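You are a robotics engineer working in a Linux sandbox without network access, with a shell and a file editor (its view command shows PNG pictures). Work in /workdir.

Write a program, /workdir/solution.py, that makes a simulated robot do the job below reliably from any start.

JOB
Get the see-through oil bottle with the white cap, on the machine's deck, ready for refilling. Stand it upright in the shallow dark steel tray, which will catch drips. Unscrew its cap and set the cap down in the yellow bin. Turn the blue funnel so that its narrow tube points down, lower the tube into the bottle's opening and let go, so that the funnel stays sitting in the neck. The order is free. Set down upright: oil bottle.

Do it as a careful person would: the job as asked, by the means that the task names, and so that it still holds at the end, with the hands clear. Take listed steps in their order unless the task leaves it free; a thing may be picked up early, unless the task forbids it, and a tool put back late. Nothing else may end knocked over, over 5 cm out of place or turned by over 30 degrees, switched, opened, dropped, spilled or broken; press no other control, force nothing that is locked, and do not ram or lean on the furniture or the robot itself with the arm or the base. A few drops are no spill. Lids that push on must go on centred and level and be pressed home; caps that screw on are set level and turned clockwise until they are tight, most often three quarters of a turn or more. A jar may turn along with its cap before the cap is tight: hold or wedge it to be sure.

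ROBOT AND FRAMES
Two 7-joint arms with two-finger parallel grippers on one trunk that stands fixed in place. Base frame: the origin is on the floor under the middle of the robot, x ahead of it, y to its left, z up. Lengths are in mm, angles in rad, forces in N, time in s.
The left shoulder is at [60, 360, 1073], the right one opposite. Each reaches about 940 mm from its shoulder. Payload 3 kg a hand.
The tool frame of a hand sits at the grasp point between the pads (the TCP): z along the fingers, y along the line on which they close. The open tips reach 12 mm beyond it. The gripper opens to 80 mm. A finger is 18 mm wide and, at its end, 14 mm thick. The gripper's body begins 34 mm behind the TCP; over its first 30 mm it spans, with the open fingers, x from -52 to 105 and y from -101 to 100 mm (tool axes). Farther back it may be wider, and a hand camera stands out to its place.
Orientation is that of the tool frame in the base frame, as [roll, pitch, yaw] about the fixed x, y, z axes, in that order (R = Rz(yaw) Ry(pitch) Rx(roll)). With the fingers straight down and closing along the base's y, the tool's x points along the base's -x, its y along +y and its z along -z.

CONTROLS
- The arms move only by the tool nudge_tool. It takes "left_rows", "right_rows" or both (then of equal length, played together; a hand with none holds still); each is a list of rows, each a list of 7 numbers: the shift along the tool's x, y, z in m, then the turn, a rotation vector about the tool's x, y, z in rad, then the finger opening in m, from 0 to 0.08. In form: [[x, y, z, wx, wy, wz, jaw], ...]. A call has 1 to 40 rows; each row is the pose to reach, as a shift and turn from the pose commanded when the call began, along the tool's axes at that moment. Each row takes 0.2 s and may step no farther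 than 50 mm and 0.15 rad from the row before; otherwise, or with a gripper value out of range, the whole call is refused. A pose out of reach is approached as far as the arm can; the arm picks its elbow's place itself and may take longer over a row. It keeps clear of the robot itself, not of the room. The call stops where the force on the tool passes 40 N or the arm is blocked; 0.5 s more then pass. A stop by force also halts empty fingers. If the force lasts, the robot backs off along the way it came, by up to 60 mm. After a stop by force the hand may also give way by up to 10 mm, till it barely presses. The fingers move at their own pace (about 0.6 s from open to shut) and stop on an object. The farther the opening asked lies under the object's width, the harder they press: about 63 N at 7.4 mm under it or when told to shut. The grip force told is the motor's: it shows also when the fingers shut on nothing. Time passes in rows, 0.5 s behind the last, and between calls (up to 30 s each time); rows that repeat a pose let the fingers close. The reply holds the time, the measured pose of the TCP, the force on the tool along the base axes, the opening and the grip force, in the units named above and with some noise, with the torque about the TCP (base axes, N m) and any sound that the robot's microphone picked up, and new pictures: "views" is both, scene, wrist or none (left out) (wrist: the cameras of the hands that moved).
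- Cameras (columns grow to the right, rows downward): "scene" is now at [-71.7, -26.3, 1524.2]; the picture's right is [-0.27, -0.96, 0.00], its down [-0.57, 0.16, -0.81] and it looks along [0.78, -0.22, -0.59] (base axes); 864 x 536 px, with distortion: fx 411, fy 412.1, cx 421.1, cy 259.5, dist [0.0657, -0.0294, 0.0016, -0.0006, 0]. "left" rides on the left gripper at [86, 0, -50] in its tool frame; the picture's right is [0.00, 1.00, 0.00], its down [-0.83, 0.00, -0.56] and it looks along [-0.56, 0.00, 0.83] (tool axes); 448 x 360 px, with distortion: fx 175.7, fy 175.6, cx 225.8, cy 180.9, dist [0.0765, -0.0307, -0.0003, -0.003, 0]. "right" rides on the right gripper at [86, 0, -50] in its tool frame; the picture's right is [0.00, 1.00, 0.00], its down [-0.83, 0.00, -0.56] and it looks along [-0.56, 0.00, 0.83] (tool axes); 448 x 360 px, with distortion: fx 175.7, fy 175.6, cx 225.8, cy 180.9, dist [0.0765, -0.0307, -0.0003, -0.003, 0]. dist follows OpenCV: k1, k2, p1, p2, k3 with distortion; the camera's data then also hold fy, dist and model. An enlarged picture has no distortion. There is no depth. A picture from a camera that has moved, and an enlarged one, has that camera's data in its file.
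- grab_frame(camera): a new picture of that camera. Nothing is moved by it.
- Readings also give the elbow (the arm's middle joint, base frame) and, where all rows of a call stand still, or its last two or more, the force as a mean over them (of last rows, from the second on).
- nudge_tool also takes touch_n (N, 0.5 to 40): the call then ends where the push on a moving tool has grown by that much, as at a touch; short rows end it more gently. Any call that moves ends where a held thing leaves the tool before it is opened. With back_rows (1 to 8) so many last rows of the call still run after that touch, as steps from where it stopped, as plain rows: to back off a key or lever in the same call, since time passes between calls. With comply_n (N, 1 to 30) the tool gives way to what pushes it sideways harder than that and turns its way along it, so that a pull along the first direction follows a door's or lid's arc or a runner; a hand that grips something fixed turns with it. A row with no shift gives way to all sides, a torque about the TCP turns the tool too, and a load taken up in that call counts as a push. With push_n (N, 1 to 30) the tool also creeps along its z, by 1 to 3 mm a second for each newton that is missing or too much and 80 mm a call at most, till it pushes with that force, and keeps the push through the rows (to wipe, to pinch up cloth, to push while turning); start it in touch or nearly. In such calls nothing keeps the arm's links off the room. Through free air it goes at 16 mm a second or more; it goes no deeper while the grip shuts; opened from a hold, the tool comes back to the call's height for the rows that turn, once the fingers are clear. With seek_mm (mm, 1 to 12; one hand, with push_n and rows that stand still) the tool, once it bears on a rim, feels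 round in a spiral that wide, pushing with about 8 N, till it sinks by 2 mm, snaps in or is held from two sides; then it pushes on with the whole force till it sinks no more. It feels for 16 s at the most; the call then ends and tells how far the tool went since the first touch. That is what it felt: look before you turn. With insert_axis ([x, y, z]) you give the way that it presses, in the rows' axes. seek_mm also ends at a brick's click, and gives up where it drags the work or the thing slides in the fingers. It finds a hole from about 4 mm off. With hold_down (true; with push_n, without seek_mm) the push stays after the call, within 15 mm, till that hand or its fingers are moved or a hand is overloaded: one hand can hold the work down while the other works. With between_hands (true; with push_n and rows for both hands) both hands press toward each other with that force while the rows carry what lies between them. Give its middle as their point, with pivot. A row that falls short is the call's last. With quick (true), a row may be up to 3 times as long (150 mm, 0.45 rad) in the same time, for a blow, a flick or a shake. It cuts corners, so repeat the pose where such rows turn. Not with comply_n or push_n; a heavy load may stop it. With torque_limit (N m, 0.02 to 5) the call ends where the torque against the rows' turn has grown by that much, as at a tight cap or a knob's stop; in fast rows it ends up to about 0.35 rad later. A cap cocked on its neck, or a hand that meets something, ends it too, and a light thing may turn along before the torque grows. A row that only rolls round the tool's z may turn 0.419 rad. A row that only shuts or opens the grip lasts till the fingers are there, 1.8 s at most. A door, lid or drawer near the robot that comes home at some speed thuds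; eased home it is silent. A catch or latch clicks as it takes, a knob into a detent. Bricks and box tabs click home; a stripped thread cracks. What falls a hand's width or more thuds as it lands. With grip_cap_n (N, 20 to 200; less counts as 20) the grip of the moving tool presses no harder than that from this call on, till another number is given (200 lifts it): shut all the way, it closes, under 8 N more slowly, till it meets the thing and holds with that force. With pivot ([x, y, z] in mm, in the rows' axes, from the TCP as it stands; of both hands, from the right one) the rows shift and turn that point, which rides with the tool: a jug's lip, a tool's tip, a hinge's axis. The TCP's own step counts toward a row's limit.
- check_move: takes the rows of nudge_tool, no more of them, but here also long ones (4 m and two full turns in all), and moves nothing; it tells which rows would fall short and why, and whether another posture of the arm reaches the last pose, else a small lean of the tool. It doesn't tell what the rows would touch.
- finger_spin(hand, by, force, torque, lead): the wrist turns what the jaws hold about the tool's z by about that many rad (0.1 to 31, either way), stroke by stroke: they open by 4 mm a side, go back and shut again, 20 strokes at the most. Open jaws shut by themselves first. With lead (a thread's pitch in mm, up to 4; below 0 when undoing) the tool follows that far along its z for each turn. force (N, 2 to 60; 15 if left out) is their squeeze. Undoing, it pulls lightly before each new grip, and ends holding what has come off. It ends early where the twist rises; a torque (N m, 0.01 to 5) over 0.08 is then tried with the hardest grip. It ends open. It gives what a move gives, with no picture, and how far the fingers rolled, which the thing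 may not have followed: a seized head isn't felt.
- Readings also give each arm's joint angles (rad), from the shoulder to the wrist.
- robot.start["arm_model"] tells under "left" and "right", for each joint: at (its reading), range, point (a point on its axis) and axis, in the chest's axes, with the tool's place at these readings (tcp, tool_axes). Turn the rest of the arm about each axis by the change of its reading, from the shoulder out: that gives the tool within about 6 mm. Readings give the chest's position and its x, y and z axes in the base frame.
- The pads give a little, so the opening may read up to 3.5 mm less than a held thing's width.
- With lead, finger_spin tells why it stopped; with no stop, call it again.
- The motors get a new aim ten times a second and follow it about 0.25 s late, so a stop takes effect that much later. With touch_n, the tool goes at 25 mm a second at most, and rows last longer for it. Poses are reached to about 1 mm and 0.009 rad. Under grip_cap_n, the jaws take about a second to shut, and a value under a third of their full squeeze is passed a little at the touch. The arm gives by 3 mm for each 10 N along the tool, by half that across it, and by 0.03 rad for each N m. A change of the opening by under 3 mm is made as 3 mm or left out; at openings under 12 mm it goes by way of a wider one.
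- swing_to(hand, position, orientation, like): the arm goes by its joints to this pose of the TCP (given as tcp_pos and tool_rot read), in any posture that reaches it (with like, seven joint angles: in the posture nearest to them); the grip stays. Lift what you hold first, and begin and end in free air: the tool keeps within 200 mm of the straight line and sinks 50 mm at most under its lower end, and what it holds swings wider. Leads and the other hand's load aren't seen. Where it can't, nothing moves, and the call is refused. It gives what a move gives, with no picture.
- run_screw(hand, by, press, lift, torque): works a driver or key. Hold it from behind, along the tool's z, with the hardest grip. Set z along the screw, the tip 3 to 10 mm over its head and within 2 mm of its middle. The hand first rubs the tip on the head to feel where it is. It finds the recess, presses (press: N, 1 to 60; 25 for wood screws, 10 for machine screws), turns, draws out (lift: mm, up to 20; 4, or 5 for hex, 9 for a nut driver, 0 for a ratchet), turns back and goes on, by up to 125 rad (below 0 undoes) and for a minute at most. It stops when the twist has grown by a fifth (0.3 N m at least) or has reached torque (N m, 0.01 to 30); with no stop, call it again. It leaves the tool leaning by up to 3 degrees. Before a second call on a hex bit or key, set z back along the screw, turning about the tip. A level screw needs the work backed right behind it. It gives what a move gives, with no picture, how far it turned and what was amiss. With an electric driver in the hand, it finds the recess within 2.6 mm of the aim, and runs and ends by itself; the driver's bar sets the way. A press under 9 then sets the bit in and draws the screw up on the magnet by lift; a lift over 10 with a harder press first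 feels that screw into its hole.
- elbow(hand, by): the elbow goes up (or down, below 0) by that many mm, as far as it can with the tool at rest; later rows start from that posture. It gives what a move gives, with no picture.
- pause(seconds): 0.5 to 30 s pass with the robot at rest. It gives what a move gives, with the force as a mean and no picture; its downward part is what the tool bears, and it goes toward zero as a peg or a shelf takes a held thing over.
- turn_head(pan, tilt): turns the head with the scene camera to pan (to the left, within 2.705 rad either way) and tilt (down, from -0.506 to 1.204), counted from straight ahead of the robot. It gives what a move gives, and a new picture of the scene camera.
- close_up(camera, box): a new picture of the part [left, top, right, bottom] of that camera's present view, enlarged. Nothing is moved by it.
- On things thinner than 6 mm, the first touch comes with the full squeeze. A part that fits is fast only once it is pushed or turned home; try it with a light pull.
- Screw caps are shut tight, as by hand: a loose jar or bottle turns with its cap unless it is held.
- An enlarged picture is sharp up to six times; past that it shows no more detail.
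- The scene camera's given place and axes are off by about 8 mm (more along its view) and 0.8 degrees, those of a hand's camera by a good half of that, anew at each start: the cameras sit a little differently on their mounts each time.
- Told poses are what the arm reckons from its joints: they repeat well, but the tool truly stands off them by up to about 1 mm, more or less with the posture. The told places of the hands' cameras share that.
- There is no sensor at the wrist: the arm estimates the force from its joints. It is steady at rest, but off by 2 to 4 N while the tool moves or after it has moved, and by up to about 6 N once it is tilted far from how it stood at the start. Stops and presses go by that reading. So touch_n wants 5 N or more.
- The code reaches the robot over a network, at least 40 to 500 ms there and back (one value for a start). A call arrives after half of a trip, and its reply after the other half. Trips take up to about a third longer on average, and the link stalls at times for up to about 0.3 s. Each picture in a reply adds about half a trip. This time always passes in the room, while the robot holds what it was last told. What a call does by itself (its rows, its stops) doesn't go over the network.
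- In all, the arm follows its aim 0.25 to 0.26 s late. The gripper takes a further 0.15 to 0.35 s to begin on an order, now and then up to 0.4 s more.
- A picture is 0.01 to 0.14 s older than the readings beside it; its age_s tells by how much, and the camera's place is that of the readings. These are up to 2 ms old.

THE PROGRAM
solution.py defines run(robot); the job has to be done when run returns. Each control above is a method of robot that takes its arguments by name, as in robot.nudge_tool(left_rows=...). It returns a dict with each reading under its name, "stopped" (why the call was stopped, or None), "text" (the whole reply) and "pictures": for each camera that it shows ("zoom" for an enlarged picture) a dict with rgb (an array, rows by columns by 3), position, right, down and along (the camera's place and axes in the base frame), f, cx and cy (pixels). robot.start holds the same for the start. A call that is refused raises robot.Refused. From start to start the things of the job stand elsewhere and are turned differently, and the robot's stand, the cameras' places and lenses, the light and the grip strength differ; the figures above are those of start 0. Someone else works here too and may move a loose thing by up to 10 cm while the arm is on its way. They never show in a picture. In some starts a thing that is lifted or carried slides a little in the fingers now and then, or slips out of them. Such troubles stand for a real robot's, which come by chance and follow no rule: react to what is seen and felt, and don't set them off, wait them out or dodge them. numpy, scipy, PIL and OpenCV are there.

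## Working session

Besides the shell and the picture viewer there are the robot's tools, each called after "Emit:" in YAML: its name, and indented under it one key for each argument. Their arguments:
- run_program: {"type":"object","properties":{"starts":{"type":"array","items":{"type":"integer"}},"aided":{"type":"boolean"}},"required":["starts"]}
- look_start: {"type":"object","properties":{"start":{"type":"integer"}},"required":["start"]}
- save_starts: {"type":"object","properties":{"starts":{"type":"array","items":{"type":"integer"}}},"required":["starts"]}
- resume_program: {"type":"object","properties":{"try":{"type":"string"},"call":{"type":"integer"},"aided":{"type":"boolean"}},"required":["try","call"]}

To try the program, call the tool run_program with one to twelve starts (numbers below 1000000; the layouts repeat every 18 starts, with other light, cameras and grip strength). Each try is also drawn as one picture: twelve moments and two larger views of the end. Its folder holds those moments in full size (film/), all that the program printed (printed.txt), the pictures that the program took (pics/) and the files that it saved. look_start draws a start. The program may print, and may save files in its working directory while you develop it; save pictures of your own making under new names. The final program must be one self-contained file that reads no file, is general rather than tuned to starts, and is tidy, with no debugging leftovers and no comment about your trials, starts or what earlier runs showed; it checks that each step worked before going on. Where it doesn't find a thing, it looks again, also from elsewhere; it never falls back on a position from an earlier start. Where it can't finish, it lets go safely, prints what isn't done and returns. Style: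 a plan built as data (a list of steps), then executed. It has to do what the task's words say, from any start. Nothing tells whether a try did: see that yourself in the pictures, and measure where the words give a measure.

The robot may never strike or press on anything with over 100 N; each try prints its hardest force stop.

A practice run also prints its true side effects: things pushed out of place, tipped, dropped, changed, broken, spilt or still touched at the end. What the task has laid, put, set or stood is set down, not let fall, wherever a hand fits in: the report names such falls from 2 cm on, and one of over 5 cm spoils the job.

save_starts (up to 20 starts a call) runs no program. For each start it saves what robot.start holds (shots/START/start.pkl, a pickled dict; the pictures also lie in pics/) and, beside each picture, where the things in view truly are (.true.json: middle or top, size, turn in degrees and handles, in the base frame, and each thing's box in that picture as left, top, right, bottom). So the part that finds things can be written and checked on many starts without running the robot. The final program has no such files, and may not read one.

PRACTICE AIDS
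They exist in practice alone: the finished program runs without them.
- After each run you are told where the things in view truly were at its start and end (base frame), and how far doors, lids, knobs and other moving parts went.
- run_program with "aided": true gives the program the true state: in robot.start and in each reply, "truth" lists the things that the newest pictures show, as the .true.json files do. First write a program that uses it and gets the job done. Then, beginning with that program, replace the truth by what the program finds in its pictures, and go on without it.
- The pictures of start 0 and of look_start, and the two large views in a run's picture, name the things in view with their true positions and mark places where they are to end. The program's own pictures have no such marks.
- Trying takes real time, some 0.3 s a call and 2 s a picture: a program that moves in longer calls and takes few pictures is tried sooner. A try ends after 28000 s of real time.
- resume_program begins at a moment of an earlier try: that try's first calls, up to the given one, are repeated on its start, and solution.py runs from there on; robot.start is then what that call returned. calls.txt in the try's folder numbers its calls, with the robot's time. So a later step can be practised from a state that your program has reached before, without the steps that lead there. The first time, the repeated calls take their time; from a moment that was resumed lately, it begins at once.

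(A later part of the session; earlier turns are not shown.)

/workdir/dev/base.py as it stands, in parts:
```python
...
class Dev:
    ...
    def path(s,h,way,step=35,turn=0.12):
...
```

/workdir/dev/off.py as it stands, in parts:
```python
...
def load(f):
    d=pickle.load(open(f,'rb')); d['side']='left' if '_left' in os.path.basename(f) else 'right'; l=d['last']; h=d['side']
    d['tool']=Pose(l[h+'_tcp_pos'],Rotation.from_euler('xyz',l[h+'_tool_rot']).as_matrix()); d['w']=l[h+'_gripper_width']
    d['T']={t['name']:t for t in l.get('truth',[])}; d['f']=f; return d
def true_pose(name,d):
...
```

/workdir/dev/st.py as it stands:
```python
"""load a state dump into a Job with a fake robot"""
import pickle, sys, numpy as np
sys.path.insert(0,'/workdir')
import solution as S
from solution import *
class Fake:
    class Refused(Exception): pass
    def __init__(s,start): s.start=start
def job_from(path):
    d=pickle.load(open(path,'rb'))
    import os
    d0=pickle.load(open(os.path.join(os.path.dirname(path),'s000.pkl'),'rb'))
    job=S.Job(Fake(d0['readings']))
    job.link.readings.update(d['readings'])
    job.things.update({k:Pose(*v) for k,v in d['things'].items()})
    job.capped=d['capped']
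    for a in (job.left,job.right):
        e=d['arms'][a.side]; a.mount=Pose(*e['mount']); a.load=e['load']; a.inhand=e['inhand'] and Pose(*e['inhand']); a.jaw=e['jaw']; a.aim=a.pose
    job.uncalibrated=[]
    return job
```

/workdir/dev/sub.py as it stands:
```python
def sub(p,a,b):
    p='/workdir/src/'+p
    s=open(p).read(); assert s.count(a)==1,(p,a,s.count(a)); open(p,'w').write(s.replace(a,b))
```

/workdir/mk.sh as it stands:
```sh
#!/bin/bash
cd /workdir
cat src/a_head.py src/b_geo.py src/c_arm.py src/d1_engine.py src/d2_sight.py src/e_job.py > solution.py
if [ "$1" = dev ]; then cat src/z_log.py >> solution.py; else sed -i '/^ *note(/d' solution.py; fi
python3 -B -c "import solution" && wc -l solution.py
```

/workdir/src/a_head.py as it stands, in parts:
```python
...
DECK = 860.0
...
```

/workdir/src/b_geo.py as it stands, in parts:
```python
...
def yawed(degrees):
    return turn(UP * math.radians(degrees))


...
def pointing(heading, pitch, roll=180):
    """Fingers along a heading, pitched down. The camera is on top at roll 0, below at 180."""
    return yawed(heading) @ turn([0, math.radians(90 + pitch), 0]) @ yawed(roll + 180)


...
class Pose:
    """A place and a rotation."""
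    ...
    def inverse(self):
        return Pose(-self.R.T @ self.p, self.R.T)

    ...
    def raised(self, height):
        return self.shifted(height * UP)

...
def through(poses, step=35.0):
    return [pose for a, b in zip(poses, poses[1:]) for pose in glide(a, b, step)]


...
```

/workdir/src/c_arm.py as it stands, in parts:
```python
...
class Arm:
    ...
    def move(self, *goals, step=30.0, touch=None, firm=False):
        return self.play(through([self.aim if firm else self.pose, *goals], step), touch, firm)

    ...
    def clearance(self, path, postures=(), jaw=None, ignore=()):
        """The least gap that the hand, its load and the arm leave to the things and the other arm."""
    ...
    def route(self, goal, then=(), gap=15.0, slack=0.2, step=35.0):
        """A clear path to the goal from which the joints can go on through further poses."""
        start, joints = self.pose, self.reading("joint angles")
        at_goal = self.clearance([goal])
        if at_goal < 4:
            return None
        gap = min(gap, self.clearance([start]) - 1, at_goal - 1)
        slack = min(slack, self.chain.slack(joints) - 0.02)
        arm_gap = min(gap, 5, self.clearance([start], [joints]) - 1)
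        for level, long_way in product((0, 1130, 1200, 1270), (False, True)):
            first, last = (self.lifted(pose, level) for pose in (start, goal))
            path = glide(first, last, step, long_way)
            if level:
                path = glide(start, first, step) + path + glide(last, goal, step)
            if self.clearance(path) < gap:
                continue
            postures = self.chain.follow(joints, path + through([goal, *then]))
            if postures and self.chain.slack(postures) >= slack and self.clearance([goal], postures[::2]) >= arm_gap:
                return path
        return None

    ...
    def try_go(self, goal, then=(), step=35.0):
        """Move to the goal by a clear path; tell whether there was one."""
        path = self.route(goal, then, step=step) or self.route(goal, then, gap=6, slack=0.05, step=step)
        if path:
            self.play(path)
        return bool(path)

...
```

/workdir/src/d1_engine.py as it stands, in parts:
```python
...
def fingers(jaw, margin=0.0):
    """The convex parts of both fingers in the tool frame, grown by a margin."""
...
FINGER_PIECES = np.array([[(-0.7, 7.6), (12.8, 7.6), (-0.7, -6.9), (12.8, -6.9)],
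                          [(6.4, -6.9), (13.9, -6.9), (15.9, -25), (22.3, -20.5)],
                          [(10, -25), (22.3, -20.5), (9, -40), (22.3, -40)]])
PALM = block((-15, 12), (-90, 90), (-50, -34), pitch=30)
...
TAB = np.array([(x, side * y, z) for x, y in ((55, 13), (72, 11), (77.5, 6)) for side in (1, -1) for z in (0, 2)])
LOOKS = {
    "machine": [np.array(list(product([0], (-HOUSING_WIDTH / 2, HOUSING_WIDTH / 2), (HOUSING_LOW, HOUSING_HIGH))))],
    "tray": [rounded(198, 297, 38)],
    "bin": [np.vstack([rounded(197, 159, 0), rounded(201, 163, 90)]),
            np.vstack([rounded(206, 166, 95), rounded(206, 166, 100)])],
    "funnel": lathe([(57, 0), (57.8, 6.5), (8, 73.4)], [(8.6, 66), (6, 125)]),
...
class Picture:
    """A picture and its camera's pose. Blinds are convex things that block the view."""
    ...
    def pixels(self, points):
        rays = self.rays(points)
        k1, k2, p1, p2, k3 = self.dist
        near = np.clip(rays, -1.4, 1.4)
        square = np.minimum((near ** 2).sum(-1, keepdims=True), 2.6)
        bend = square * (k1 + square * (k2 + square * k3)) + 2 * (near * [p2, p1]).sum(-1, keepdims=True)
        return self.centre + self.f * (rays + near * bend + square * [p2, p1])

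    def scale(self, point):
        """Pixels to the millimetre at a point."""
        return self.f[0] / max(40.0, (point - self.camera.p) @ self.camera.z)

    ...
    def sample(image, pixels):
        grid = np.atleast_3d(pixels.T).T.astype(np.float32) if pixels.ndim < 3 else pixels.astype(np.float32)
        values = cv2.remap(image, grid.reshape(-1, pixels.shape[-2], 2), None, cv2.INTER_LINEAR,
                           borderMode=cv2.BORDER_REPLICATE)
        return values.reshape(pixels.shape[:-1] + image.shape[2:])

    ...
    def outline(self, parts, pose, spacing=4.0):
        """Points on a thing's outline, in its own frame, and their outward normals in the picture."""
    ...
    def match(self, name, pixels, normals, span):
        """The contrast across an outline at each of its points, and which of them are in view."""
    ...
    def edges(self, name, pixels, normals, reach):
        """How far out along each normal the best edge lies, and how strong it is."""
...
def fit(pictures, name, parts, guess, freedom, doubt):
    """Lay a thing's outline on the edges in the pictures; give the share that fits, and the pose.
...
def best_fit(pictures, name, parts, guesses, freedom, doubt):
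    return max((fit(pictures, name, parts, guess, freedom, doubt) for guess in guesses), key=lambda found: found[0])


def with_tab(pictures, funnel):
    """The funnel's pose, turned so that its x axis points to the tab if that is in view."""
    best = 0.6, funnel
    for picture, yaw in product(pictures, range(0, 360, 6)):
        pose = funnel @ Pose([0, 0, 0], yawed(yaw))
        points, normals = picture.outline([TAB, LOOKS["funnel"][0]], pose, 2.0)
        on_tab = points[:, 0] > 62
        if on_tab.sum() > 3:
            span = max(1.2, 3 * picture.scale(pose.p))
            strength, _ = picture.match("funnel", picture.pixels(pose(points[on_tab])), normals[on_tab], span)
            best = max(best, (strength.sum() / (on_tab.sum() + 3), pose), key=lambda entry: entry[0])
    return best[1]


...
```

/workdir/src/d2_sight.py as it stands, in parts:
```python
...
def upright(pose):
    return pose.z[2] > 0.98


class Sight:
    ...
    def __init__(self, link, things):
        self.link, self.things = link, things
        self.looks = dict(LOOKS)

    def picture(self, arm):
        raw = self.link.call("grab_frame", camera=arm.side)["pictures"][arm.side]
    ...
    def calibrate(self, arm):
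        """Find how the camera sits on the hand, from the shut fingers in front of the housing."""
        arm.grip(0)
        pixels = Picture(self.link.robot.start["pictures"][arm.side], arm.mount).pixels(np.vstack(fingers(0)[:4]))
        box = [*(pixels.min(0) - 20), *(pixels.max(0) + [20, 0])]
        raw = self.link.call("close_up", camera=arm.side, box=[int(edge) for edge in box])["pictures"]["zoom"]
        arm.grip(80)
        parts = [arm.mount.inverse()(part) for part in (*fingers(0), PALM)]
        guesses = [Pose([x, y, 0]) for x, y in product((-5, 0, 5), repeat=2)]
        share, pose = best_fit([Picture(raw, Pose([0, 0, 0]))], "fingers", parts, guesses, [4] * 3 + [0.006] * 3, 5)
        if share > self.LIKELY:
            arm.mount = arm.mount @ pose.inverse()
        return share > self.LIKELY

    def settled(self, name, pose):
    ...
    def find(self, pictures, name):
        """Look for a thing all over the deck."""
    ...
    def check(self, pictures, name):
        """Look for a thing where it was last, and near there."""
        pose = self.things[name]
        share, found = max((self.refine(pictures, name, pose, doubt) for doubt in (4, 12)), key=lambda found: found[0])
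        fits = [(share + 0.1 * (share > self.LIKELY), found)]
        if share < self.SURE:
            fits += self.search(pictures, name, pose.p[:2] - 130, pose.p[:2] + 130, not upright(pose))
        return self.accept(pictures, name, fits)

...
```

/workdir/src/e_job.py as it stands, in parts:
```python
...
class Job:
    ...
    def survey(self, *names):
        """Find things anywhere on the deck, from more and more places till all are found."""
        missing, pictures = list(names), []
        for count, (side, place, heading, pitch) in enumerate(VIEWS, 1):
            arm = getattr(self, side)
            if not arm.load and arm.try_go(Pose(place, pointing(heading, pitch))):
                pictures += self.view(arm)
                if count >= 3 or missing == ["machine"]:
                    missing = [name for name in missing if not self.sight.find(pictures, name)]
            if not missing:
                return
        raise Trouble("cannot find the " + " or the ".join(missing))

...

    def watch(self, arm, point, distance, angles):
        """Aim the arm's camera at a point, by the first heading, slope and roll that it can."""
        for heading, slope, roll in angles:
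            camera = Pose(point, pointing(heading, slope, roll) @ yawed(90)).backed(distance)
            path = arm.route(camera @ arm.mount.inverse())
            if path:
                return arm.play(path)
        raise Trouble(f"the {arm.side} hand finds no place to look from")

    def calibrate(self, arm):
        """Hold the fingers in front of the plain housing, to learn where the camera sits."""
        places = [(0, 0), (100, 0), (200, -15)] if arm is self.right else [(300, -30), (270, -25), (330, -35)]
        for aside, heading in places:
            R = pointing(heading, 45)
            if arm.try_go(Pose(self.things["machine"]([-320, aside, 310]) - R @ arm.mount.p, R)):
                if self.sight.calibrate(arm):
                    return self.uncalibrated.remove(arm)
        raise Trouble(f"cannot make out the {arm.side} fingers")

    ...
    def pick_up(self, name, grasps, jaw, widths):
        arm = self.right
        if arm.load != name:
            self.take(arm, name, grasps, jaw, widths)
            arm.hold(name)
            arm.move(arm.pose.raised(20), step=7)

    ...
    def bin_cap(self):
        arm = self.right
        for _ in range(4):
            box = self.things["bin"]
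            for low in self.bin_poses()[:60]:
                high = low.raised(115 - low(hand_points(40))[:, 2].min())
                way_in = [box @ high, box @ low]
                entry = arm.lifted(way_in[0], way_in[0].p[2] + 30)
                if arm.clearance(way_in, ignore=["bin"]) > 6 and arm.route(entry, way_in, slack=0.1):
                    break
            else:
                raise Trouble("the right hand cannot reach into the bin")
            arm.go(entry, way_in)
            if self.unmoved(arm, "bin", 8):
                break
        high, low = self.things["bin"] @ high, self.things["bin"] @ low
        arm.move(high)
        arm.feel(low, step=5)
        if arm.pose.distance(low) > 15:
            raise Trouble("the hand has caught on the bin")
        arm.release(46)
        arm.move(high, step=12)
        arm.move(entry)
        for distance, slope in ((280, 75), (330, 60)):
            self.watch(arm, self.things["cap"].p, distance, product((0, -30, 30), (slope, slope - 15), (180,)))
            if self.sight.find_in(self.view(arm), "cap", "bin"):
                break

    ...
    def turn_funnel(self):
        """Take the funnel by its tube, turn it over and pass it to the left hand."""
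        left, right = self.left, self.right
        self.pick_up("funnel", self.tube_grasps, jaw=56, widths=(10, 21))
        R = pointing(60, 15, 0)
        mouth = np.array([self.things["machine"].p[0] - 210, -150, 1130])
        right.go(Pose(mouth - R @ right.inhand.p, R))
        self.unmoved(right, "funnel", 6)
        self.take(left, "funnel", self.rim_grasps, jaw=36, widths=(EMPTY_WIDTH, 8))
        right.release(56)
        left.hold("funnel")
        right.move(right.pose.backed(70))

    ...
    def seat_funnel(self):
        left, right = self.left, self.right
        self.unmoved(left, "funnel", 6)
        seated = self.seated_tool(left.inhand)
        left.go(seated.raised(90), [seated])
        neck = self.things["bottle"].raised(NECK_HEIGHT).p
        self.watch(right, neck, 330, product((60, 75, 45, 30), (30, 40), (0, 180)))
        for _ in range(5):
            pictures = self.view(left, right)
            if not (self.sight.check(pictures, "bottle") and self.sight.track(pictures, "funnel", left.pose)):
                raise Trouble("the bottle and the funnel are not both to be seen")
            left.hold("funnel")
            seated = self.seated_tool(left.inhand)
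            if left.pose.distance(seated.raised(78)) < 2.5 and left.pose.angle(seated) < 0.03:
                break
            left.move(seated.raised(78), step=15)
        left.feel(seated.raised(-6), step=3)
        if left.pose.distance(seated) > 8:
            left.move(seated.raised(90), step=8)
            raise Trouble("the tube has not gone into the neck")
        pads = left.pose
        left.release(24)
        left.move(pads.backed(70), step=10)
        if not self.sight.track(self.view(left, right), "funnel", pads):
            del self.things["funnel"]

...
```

View /tmp/a.png

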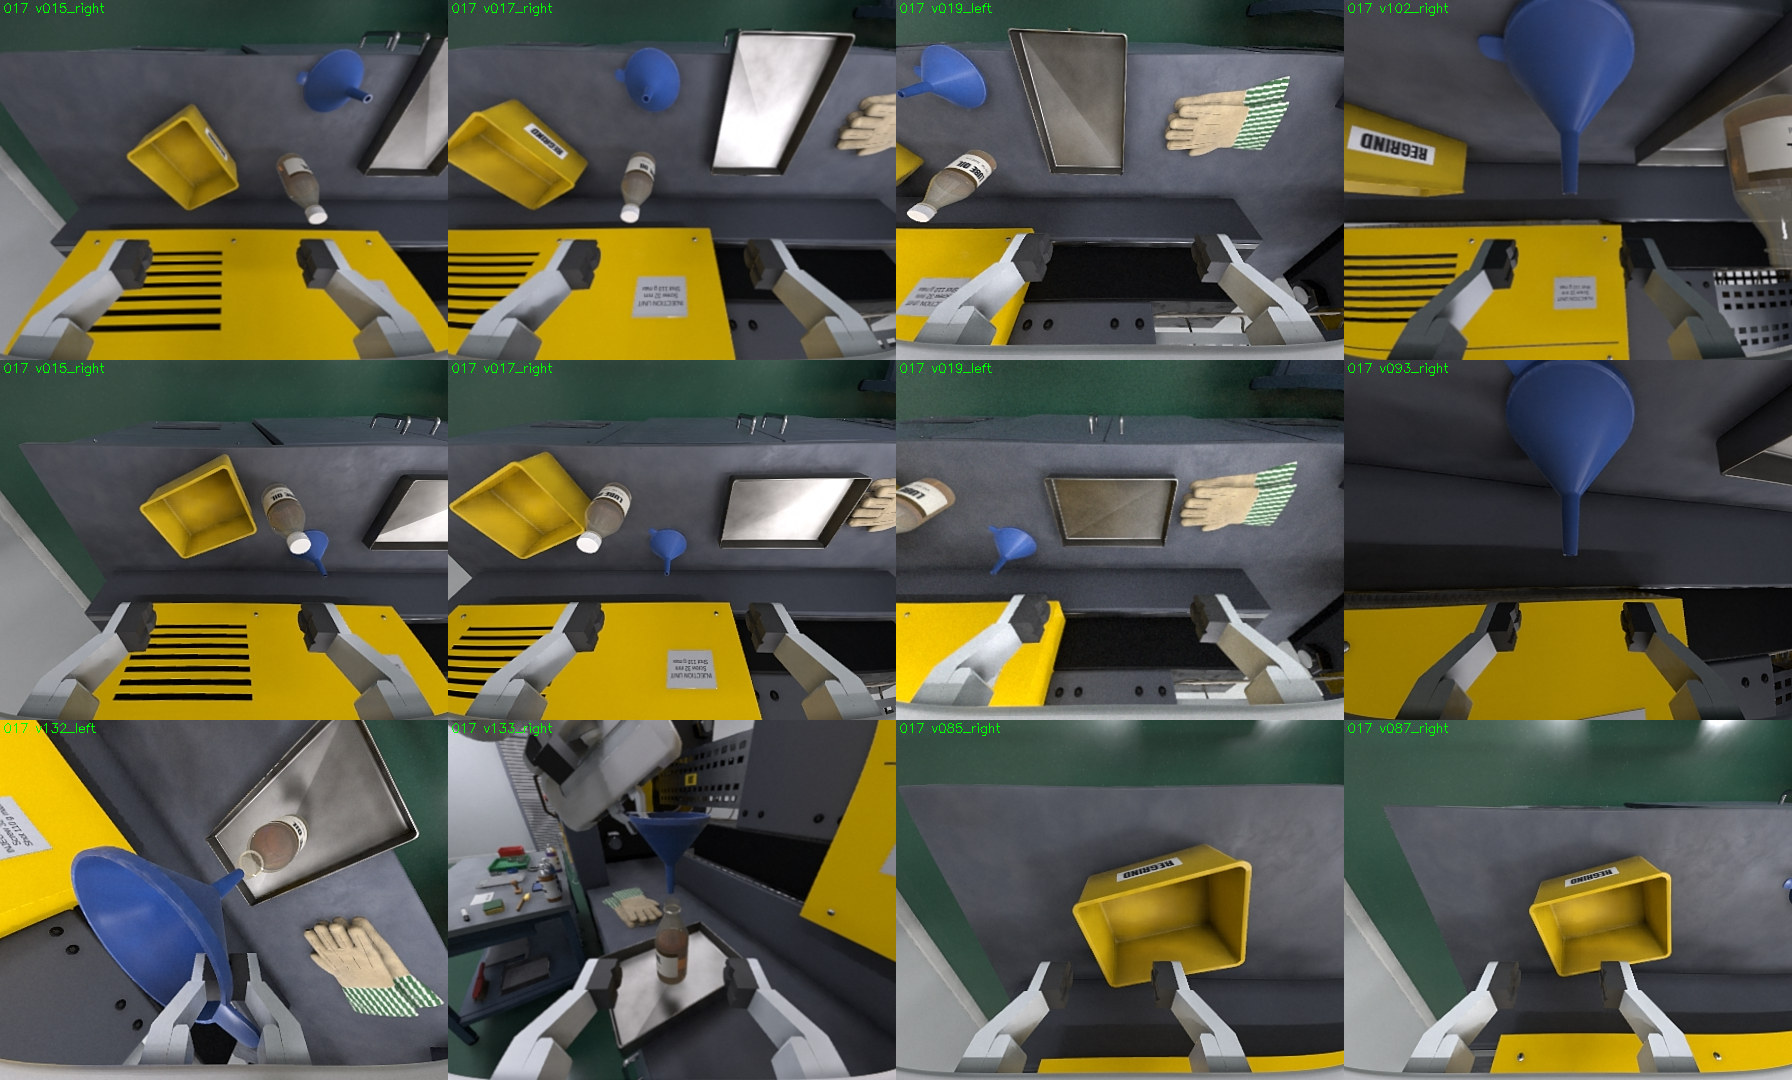

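```bash
cd /workdir && grep -n -B6 -A1 "\* purge tray" runs/017_start14/log.txt | sed -n '8,40p' | cut -c1-160; cat >> dev/st.py <<'EOF'
import glob, os, cv2
exec(open('/workdir/dev/off.py').read().split("def true_pose")[1].split("def hand_blinds")[0].join(["def true_pose",""]))
NAMES={'bottle':'lube oil bottle','cap':'lube oil bottle cap','funnel':'funnel','tray':'purge tray','bin':'yellow regrind bin'}
def pic_of(run,n):
    """picture of call n with the run's calibrated mount"""
    f=glob.glob(f'/workdir/runs/{run}/v{n:03d}_*.pkl')[0]; d=pickle.load(open(f,'rb')); h='left' if '_left' in os.path.basename(f) else 'right'; l=d['last']
    st=pickle.load(open(sorted(glob.glob(f'/workdir/runs/{run}/s[0-9]*.pkl'))[-1],'rb'))
    tool=Pose(l[h+'_tcp_pos'],Rotation.from_euler('xyz',l[h+'_tool_rot']).as_matrix())
    p=Picture(d['pic'],tool@Pose(*st['arms'][h]['mount']),[tool(b) for b in (*fingers(l[h+'_gripper_width'],1.5),PALM+[3,0,1])])
    p.T={t['name']:t for t in l.get('truth',[])}; p.f_=f; p.tool=tool
    return p
def truth(p,name): return true_pose(name,{'T':p.T,'f':p.f_})
EOF
./mk.sh dev; cat > /tmp/t3.py <<'EOF'
import sys; sys.path.insert(0,'/workdir/dev')
from st import *
for run,ns in (('017_start1',(15,17,19,102,104)),('017_start5',(15,17,19,93,95)),('017_start8',(15,17,19))):
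  for n in ns:
    picture=pic_of(run,n); t=truth(picture,'funnel')
    if t is None: continue
    _,funnel=fit([picture],'funnel',LOOKS['funnel'],t,[20,20,.7,0,0,0],5)
    sc=[]
    for yaw in range(0,360,6):
        pose = funnel @ Pose([0, 0, 0], yawed(yaw))
        points, normals = picture.outline([TAB, LOOKS["funnel"][0]], pose, 2.0)
        on_tab = points[:, 0] > 62
        s=0
        if on_tab.sum() > 3:
            span = max(1.2, 3 * picture.scale(pose.p))
            strength, _ = picture.match("funnel", picture.pixels(pose(points[on_tab])), normals[on_tab], span)
            s=strength.sum() / (on_tab.sum() + 3)
        sc.append((round(float(s),2),yaw,int(on_tab.sum())))
    print(run,n,sc[0],sorted(sc)[::-1][:3], max(s for s in sc if 20<s[1]<340))
EOF
python3 -B /tmp/t3.py
```

```text
170-114 r t274.1 n4 [860.5 -108.8 960.6] F[-0.8 -0.4 -0.4] w16.2/67.8 q[0.2 0.81 0.1 1.46 -0.31 0.09 0.24]
171-115 r t275.4 n3 [860.2 -108.3 981.0] F[-1.9 -0.9 -2.2] w16.2/67.9 q[0.19 0.78 0.12 1.47 -0.3 0.12 0.23]
172-      * funnel [860.0, -119.0, 943.0] -90.0 0
173-116 r t280.9 n24 [808.4 -225.4 1079.0] F[-2.7 0.8 -1.9] w16.2/67.8 q[-0.87 0.91 1.23 1.71 0.8 0.44 1.28]
174-      * lube oil bottle [844.0, 50.0, 963.0] 147.0 0
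175:      * purge tray [890.0, 105.0, 880.0] 0.0 0
176-      * funnel [815.0, -194.0, 1101.0] 159.0 120
1221 solution.py
017_start1 15 (0.66, 0, 12) [(0.66, 0, 12), (0.17, 354, 12), (0.17, 6, 11)] (0.13, 168, 10)
017_start1 17 (0.68, 0, 12) [(0.68, 0, 12), (0.18, 354, 12), (0.18, 6, 12)] (0.01, 312, 14)
017_start1 19 (0.62, 0, 11) [(0.62, 0, 11), (0.25, 6, 10), (0.2, 24, 7)] (0.2, 24, 7)
017_start1 102 (0.82, 0, 28) [(0.82, 0, 28), (0.35, 138, 7), (0.27, 144, 11)] (0.35, 138, 7)
017_start1 104 (0.82, 0, 48) [(0.82, 0, 48), (0.39, 156, 6), (0.32, 162, 13)] (0.39, 156, 6)
017_start5 15 (0.04, 0, 7) [(0.26, 192, 4), (0.12, 150, 4), (0.11, 198, 5)] (0.26, 192, 4)
017_start5 17 (0.65, 0, 8) [(0.65, 0, 8), (0.37, 354, 8), (0.31, 6, 7)] (0.22, 150, 5)
017_start5 19 (0.63, 0, 8) [(0.63, 0, 8), (0.45, 6, 8), (0.4, 354, 8)] (0.3, 120, 5)
017_start5 93 (0.09, 0, 43) [(0.43, 186, 7), (0.25, 114, 6), (0.21, 192, 10)] (0.43, 186, 7)
017_start5 95 (0.0, 0, 120) [(0.37, 204, 6), (0.27, 210, 13), (0.25, 90, 11)] (0.37, 204, 6)
017_start8 15 (0.57, 0, 10) [(0.57, 0, 10), (0.38, 144, 5), (0.19, 162, 4)] (0.38, 144, 5)
017_start8 17 (0.65, 0, 9) [(0.65, 0, 9), (0.34, 114, 9), (0.26, 108, 9)] (0.34, 114, 9)
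017_start8 19 (0.65, 0, 10) [(0.65, 0, 10), (0.25, 6, 10), (0.18, 354, 10)] (0.17, 36, 8)
```

```bash
cd /workdir && cat > dev/tl.py <<'EOF'
import sys,glob,pickle,os
run,name=sys.argv[1:3]
for f in sorted(glob.glob(f'/workdir/runs/{run}/v*.pkl')):
    d=pickle.load(open(f,'rb'))
    for t in d['last'].get('truth') or []:
        if name in t['name'] and 'tilt' in t: print(os.path.basename(f)[:-4],t['centre'],t['yaw'],end='; ')
EOF
python3 dev/tl.py 017_start14 tray; echo; python3 dev/tl.py 017_start8 tray; echo; sed -n '/== set the cap/,/== turn/p' runs/017_start14/log.txt | cut -c1-150 | head -20;  sed -n '/== set the cap/,/== turn/p' runs/017_start15/log.txt | cut -c1-150 | head -16
```

```text
v003_right [890.0, 100.0, 880.0] 0.0; v006_right_zoom [890.0, 100.0, 880.0] 0.0; v014_right [890.0, 100.0, 880.0] 0.0; v017_right [890.0, 100.0, 880.0] 0.0; v020_left_zoom [890.0, 100.0, 880.0] 0.0; v024_right [890.0, 100.0, 880.0] 0.0; v026_right [890.0, 100.0, 880.0] 0.0; v028_left [890.0, 100.0, 880.0] 0.0; v031_right [890.0, 100.0, 880.0] 0.0; v033_right [890.0, 100.0, 880.0] 0.0; v037_left [890.0, 100.0, 880.0] 0.0; v038_right [890.0, 100.0, 880.0] 0.0; v044_right [890.0, 100.0, 880.0] 0.0; v047_left [890.0, 100.0, 880.0] 0.0; v049_left [890.0, 100.0, 880.0] 0.0; v051_right [890.0, 100.0, 880.0] 0.0; v090_left [890.0, 100.0, 880.0] 0.0; v093_right [890.0, 100.0, 880.0] 0.0; v105_right [890.0, 100.0, 880.0] 0.0; v107_right [890.0, 100.0, 880.0] 0.0; v109_left [890.0, 100.0, 880.0] 0.0; v111_right [890.0, 100.0, 880.0] 0.0; v113_right [890.0, 100.0, 880.0] 0.0; v117_right [890.0, 105.0, 880.0] 0.0; v121_left [890.0, 105.0, 880.0] 0.0; v123_left [890.0, 105.0, 880.0] 0.0; 
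v003_right [790.0, 150.0, 880.0] 0.0; v006_right_zoom [790.0, 150.0, 880.0] 0.0; v011_left_zoom [790.0, 150.0, 880.0] 0.0; v015_right [790.0, 150.0, 880.0] 0.0; v017_right [790.0, 150.0, 880.0] 0.0; v019_left [790.0, 150.0, 880.0] 0.0; v022_right [790.0, 150.0, 880.0] 0.0; v024_right [790.0, 150.0, 880.0] 0.0; v028_left [790.0, 150.0, 880.0] 0.0; v029_right [790.0, 150.0, 880.0] 0.0; v035_right [790.0, 150.0, 880.0] 0.0; v038_left [790.0, 150.0, 880.0] 0.0; v040_left [790.0, 150.0, 880.0] 0.0; v042_right [790.0, 150.0, 880.0] 0.0; v075_left [790.0, 150.0, 880.0] 0.0; v078_right [790.0, 150.0, 880.0] 0.0; v085_right [790.0, 150.0, 880.0] 0.0; v087_right [790.0, 150.0, 880.0] 0.0; v089_right [790.0, 150.0, 880.0] 0.0; v091_right [790.0, 150.0, 880.0] 0.0; v096_right [790.0, 151.0, 880.0] 0.0; v098_right [790.0, 151.0, 880.0] 0.0; v099_left [790.0, 151.0, 880.0] 0.0; v101_right [790.0, 151.0, 880.0] 0.0; v102_left [790.0, 151.0, 880.0] 0.0; v106_left [790.0, 151.0, 880.0] 0.0; v110_left [790.0, 151.0, 880.0] 0.0; v111_right [790.0, 151.0, 880.0] 0.0; v113_left [790.0, 151.0, 880.0] 0.0; v114_right [790.0, 151.0, 880.0] 0.0; v120_left [790.0, 151.0, 880.0] 0.0; v121_right [790.0, 151.0, 880.0] 0.0; 
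== set the cap down in the bin
92 r t204.7 n20 [915.5 -648.6 1032.8] F[-1.1 -0.3 0.0] w32.4/68.6 q[-0.27 1.02 -0.07 0.85 -0.26 0.6 -0.24]
      * lube oil bottle cap [915.0, -650.0, 1030.0] 41.0 28
   93 see bin x1 ok q1.08/0.00 n1 [ 921.3 -590.1  861.5] tilt 0.0 yaw 134 err [2.3 0.9 1.5] dtilt 0.0
94 r t206.1 n1 [924.7 -645.0 1004.5] F[-1.5 -0.1 0.2] w32.4/68.0 q[-0.26 1.12 -0.08 0.74 -0.25 0.61 -0.22]
      * lube oil bottle cap [925.0, -646.0, 1002.0] 41.0 28
95 r t209.5 n14 [924.6 -645.6 938.9] F[-0.7 -1.1 1.3] w32.4/67.5 q[-0.26 1.21 -0.1 0.74 -0.26 0.52 -0.19]
      * lube oil bottle cap [925.0, -647.0, 936.0] 41.0 28
96 r t211.4 n4 [924.5 -645.5 938.9] F[-0.6 -1.1 1.3] w46.4/0.1 q[-0.26 1.21 -0.1 0.74 -0.26 0.52 -0.19]
      * lube oil bottle cap [929.0, -681.0, 872.0] 2.0 180
97 r t213.3 n6 [925.6 -645.6 1003.8] F[-0.9 -0.8 -1.6] w46.4/0.0 q[-0.26 1.13 -0.09 0.72 -0.24 0.62 -0.23]
98 r t214.3 n2 [913.8 -648.2 1033.4] F[0.1 -0.1 -0.5] w46.4/0.1 q[-0.26 1.01 -0.08 0.87 -0.26 0.59 -0.24]
cpu 3.4
TROUBLE the right hand finds no place to look from
99 r t218.2 n4 [913.9 -648.2 1034.0] F[0.0 0.0 -0.5] w60.5/0.0 q[-0.26 1.01 -0.08 0.87 -0.25 0.59 -0.24]
100 r t220.4 n7 [875.3 -622.4 1086.4] F[-0.6 -0.6 -1.0] w60.5/0.1 q[-0.26 0.72 -0.06 1.22 -0.34 0.52 -0.17]
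101 l t221.9 n4 [640.3 301.5 1199.7] F[0.5 0.3 0.2] w79.9/0.0 q[0.06 -0.18 -0.04 2.13 0.68 0.78 0.4]
102 r t225.0 n12 [559.4 -400.6 1249.5] F[-0.8 0.0 -0.6] w60.5/0.1 q[-0.18 -0.3 0.08 1.99 0.05 1.27 -0.11]
103 l t227.5 n9 [559.1 400.5 1249.4] F[0.6 0.1 0.3] w79.9/0.0 q[-0.02 -0.3 -0.06 1.98 0.0 1.28 -0.08]
104 r t229.1 n4 [690.0 -399.1 1248.7] F[-0.9 -1.0 0.1] w60.5/0.0 q[-0.15 0.21 0.1 1.36 -0.02 1.51 -0.06]
== set the cap down in the bin
154 r t315.3 n16 [871.9 -464.0 1018.2] F[1.9 0.4 0.2] w32.3/68.2 q[-0.1 0.94 -0.06 0.82 0.05 1.22 -0.03]
      * lube oil bottle cap [871.0, -464.0, 1015.0] -129.0 34
   155 see bin x1 ok q0.89/0.68 n6 [ 915.  -459.6  860.8] tilt 0.0 yaw 8 err [-1.   0.4  0.8] dtilt 0.0
156 r t319.5 n1 [879.6 -465.4 988.6] F[0.8 -0.6 -0.3] w32.3/68.4 q[-0.1 1.01 -0.06 0.76 0.05 1.2 -0.01]
      * lube oil bottle cap [879.0, -465.0, 985.0] -130.0 35
157 r t322.4 n11 [879.6 -464.3 934.3] F[1.3 -1.1 1.4] w32.3/67.8 q[-0.1 1.02 -0.05 0.88 0.05 1.06 -0.02]
      * lube oil bottle cap [879.0, -464.0, 931.0] -130.0 34
158 r t324.3 n4 [879.5 -464.3 934.2] F[1.4 -1.1 1.4] w46.2/0.1 q[-0.1 1.02 -0.05 0.88 0.05 1.06 -0.02]
      * lube oil bottle cap [888.0, -445.0, 872.0] 162.0 180
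159 r t326.0 n5 [879.5 -465.1 989.3] F[0.0 -2.1 0.2] w46.2/0.0 q[-0.1 1.01 -0.06 0.75 0.05 1.21 -0.02]
160 r t327.4 n2 [872.1 -463.9 1018.2] F[1.7 -0.2 1.6] w46.2/0.1 q[-0.1 0.94 -0.05 0.81 0.05 1.22 -0.02]
cpu 6.5
TROUBLE the right hand finds no place to look from
161 r t331.3 n4 [872.1 -463.8 1018.1] F[1.8 -0.2 1.4] w60.2/0.0 q[-0.1 0.94 -0.05 0.81 0.05 1.22 -0.02]
162 r t333.8 n8 [860.6 -462.6 1087.3] F[1.9 -1.1 0.0] w60.2/0.2 q[-0.1 0.89 -0.06 0.71 0.05 1.36 -0.02]
```

```bash
cd /workdir && cat > /tmp/t2.py <<'EOF'
exec(open('/workdir/dev/off.py').read())
D=[]
for r in ('017_start13','017_start15','017_start8','017_start1','017_start14','017_start5'):
  for side in ('left','right'):
    g=sorted(glob.glob(f'/workdir/runs/{r}/v*_{side}_zoom.pkl'))
    if not g: continue
    d=load(g[0]); pic=Picture(d['pic'],I); parts=[NOM.inverse()(p) for p in (*fingers(0),PALM)]
    q,pose=best_fit([pic],'fingers',parts,[Pose([x,y,0]) for x in (-5,0,5) for y in (-5,0,5)],[4]*3+[.006]*3,5)
    D.append([pic,pose,r+side])
def model(v):
    a,b,c,ky,kz,bx,iy,az=v
    P=FINGER_PIECES.copy()
    P[1,2:]=[(iy,-25),(ky,kz)]
    P[2]=[(a,az),(ky,kz),(b,-40),(c,-40)]
    parts=[]
    for corners,side in product(P,(1,-1)):
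        parts.append(np.array([(x,side*y,z) for x in (-6.4,11) for y,z in corners]))
    parts.append(np.array(list(product((-15,bx),(-90,90),(-34,-50)))))
    return [NOM.inverse()(p) for p in parts]
def score(v):
    parts=model(v); tot=0;n=0
    for pic,pose,_ in D:
        P,N=pic.outline(parts,pose); px=pic.pixels(pose(P))
        off,st=pic.edges('fingers',px,N,8); seen=pic.sample(pic.clear,px)
        tot+=(np.minimum(1,st/.4)*np.exp(-(off/2.5)**2)).sum(); n+=seen.sum()
    return tot/n
v=np.array([10,9,22,23.8,-23,12,15.9,-25.])
dirs=list(np.eye(8))+[np.array([0,0,0,.62,-1,0,0,0])]
for it in range(4):
    for dv in dirs:
        c=[v+dv*s for s in np.linspace(-1,1,9)*(2,1.5,1,.6)[it]]; v=max(c,key=score)
    print(v,score(v))
    for e in D:
        q,p=fit([e[0]],'fingers',model(v),e[1],[4]*3+[.006]*3,3); print(round(q,2),end='; '); e[1]=p
    print()
EOF
python3 -B /tmp/t2.py
```

```text
[ 10.    9.5  24.   23.8 -23.   12.   15.9 -25. ] 0.8841057880301396
0.94; 0.93; 0.88; 0.93; 0.85; 0.92; 0.85; 0.89; 0.87; 0.92; 0.92; 
[ 10.     9.12  24.    23.8  -23.    12.    15.9  -25.  ] 0.8956896779154151
0.95; 0.92; 0.88; 0.93; 0.85; 0.93; 0.85; 0.89; 0.88; 0.92; 0.93; 
[ 10.     9.12  24.    23.8  -23.    12.    15.9  -25.  ] 0.8977158323703663
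0.95; 0.92; 0.88; 0.94; 0.84; 0.93; 0.85; 0.89; 0.88; 0.92; 0.93; 
[ 10.     9.57  24.    23.8  -23.    12.    15.9  -25.15] 0.8982829146131462
0.94; 0.92; 0.88; 0.93; 0.85; 0.94; 0.85; 0.9; 0.88; 0.93; 0.92; 
```

```bash
cd /workdir && python3 - <<'EOF'
exec(open('dev/sub.py').read())
sub('d1_engine.py',"""(15.9, -25), (22.3, -20.5)],
                          [(10, -25), (22.3, -20.5), (9, -40), (22.3, -40)]])""","""(15.9, -25), (23.8, -23)],
                          [(10, -25), (23.8, -23), (9.3, -40), (24, -40)]])""")
sub('d1_engine.py',"""    best = 0.6, funnel
    for picture, yaw in product(pictures, range(0, 360, 6)):""","""    best = 0.5, funnel
    for picture, yaw in product(pictures, range(0, 360, 3)):""")
p='d2_sight.py'
sub(p,"""        self.looks = dict(LOOKS)
""","""        self.looks = dict(LOOKS)
        self.sharpest = {}      # for each thing, its best sighting since it last moved: the sharpness and the pose
""")
sub(p,"""        if share > self.LIKELY:
            self.things[name] = with_tab(pictures, pose) if name == "funnel" and pose.p[2] < DECK + 5 else pose
        return share > self.LIKELY
""","""        if share <= self.LIKELY:
            return False
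        if name == "funnel" and pose.p[2] < DECK + 5:
            pose = with_tab(pictures, pose)
        sharpness = min(share, 1) ** 3 * max(picture.scale(pose.p) for picture in pictures)
        former, kept = self.sharpest.get(name, (0, None))
        if not (kept is self.things.get(name) and former > 2 * sharpness and pose.distance(kept) < 6 and upright(pose)):
            self.things[name], self.sharpest[name] = pose, (sharpness, pose)
        return True
""")
sub(p,"share + 0.1 * (share > self.LIKELY)","share + 0.15 * (found.distance(pose) < 8)")
p='c_arm.py'
sub(p,"if self.clearance(path) < gap:","if self.clearance(through([start, *path], 14)) < gap:")
p='e_job.py'
sub(p,"""                if count >= 3 or missing == ["machine"]:
                    missing = [name for name in missing if not self.sight.find(pictures, name)]
""","""                if "machine" in missing and self.sight.find(pictures[-1:], "machine"):
                    missing.remove("machine")
                if count >= 3 and "machine" not in missing:
                    missing = [name for name in missing if not self.sight.find(pictures, name)]
""")
sub(p,"""    def watch(self, arm, point, distance, angles):
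        \"\"\"Aim the arm's camera at a point, by the first heading, slope and roll that it can.\"\"\"
        for heading, slope, roll in angles:
""","""    def watch(self, arm, point, views):
        \"\"\"Aim the arm's camera at a point, from the first distance, slope, heading and roll that it can.\"\"\"
        for distance, slope, heading, roll in views:
""")
sub(p,"""        for aside, heading in places:
            R = pointing(heading, 45)
            if arm.try_go(Pose(self.things["machine"]([-320, aside, 310]) - R @ arm.mount.p, R)):
""","""        for aside, heading in places:
            R, camera = pointing(heading, 45), self.things["machine"]([-320, aside, 310])
            if arm.try_go(Pose(np.minimum(camera, [670, np.inf, np.inf]) - R @ arm.mount.p, R)):
""")
sub(p,"arm.move(arm.pose.raised(20), step=7)","arm.move(arm.pose.raised(55), step=8)")
sub(p,"""        for distance, slope in ((280, 75), (330, 60)):
            self.watch(arm, self.things["cap"].p, distance, product((0, -30, 30), (slope, slope - 15), (180,)))
""","""        for distance in (140, 200):
            spins = (180, 150, 210, 120, 240, 90, 270, 60, 300)
            self.watch(arm, self.things["bin"].raised(100).p, product([distance], (90, 80, 70), (0, -45, 45), spins))
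""")
sub(p,"""mouth = np.array([self.things["machine"].p[0] - 210, -150, 1130])""","""mouth = np.array([730, -150, 1130])""")
sub(p,"self.watch(right, neck, 330, product((60, 75, 45, 30), (30, 40), (0, 180)))","self.watch(right, neck, product((260, 330), (30, 40), (60, 75, 45, 30), (0, 180)))")
EOF
./mk.sh dev
```

```text
1231 solution.py
```

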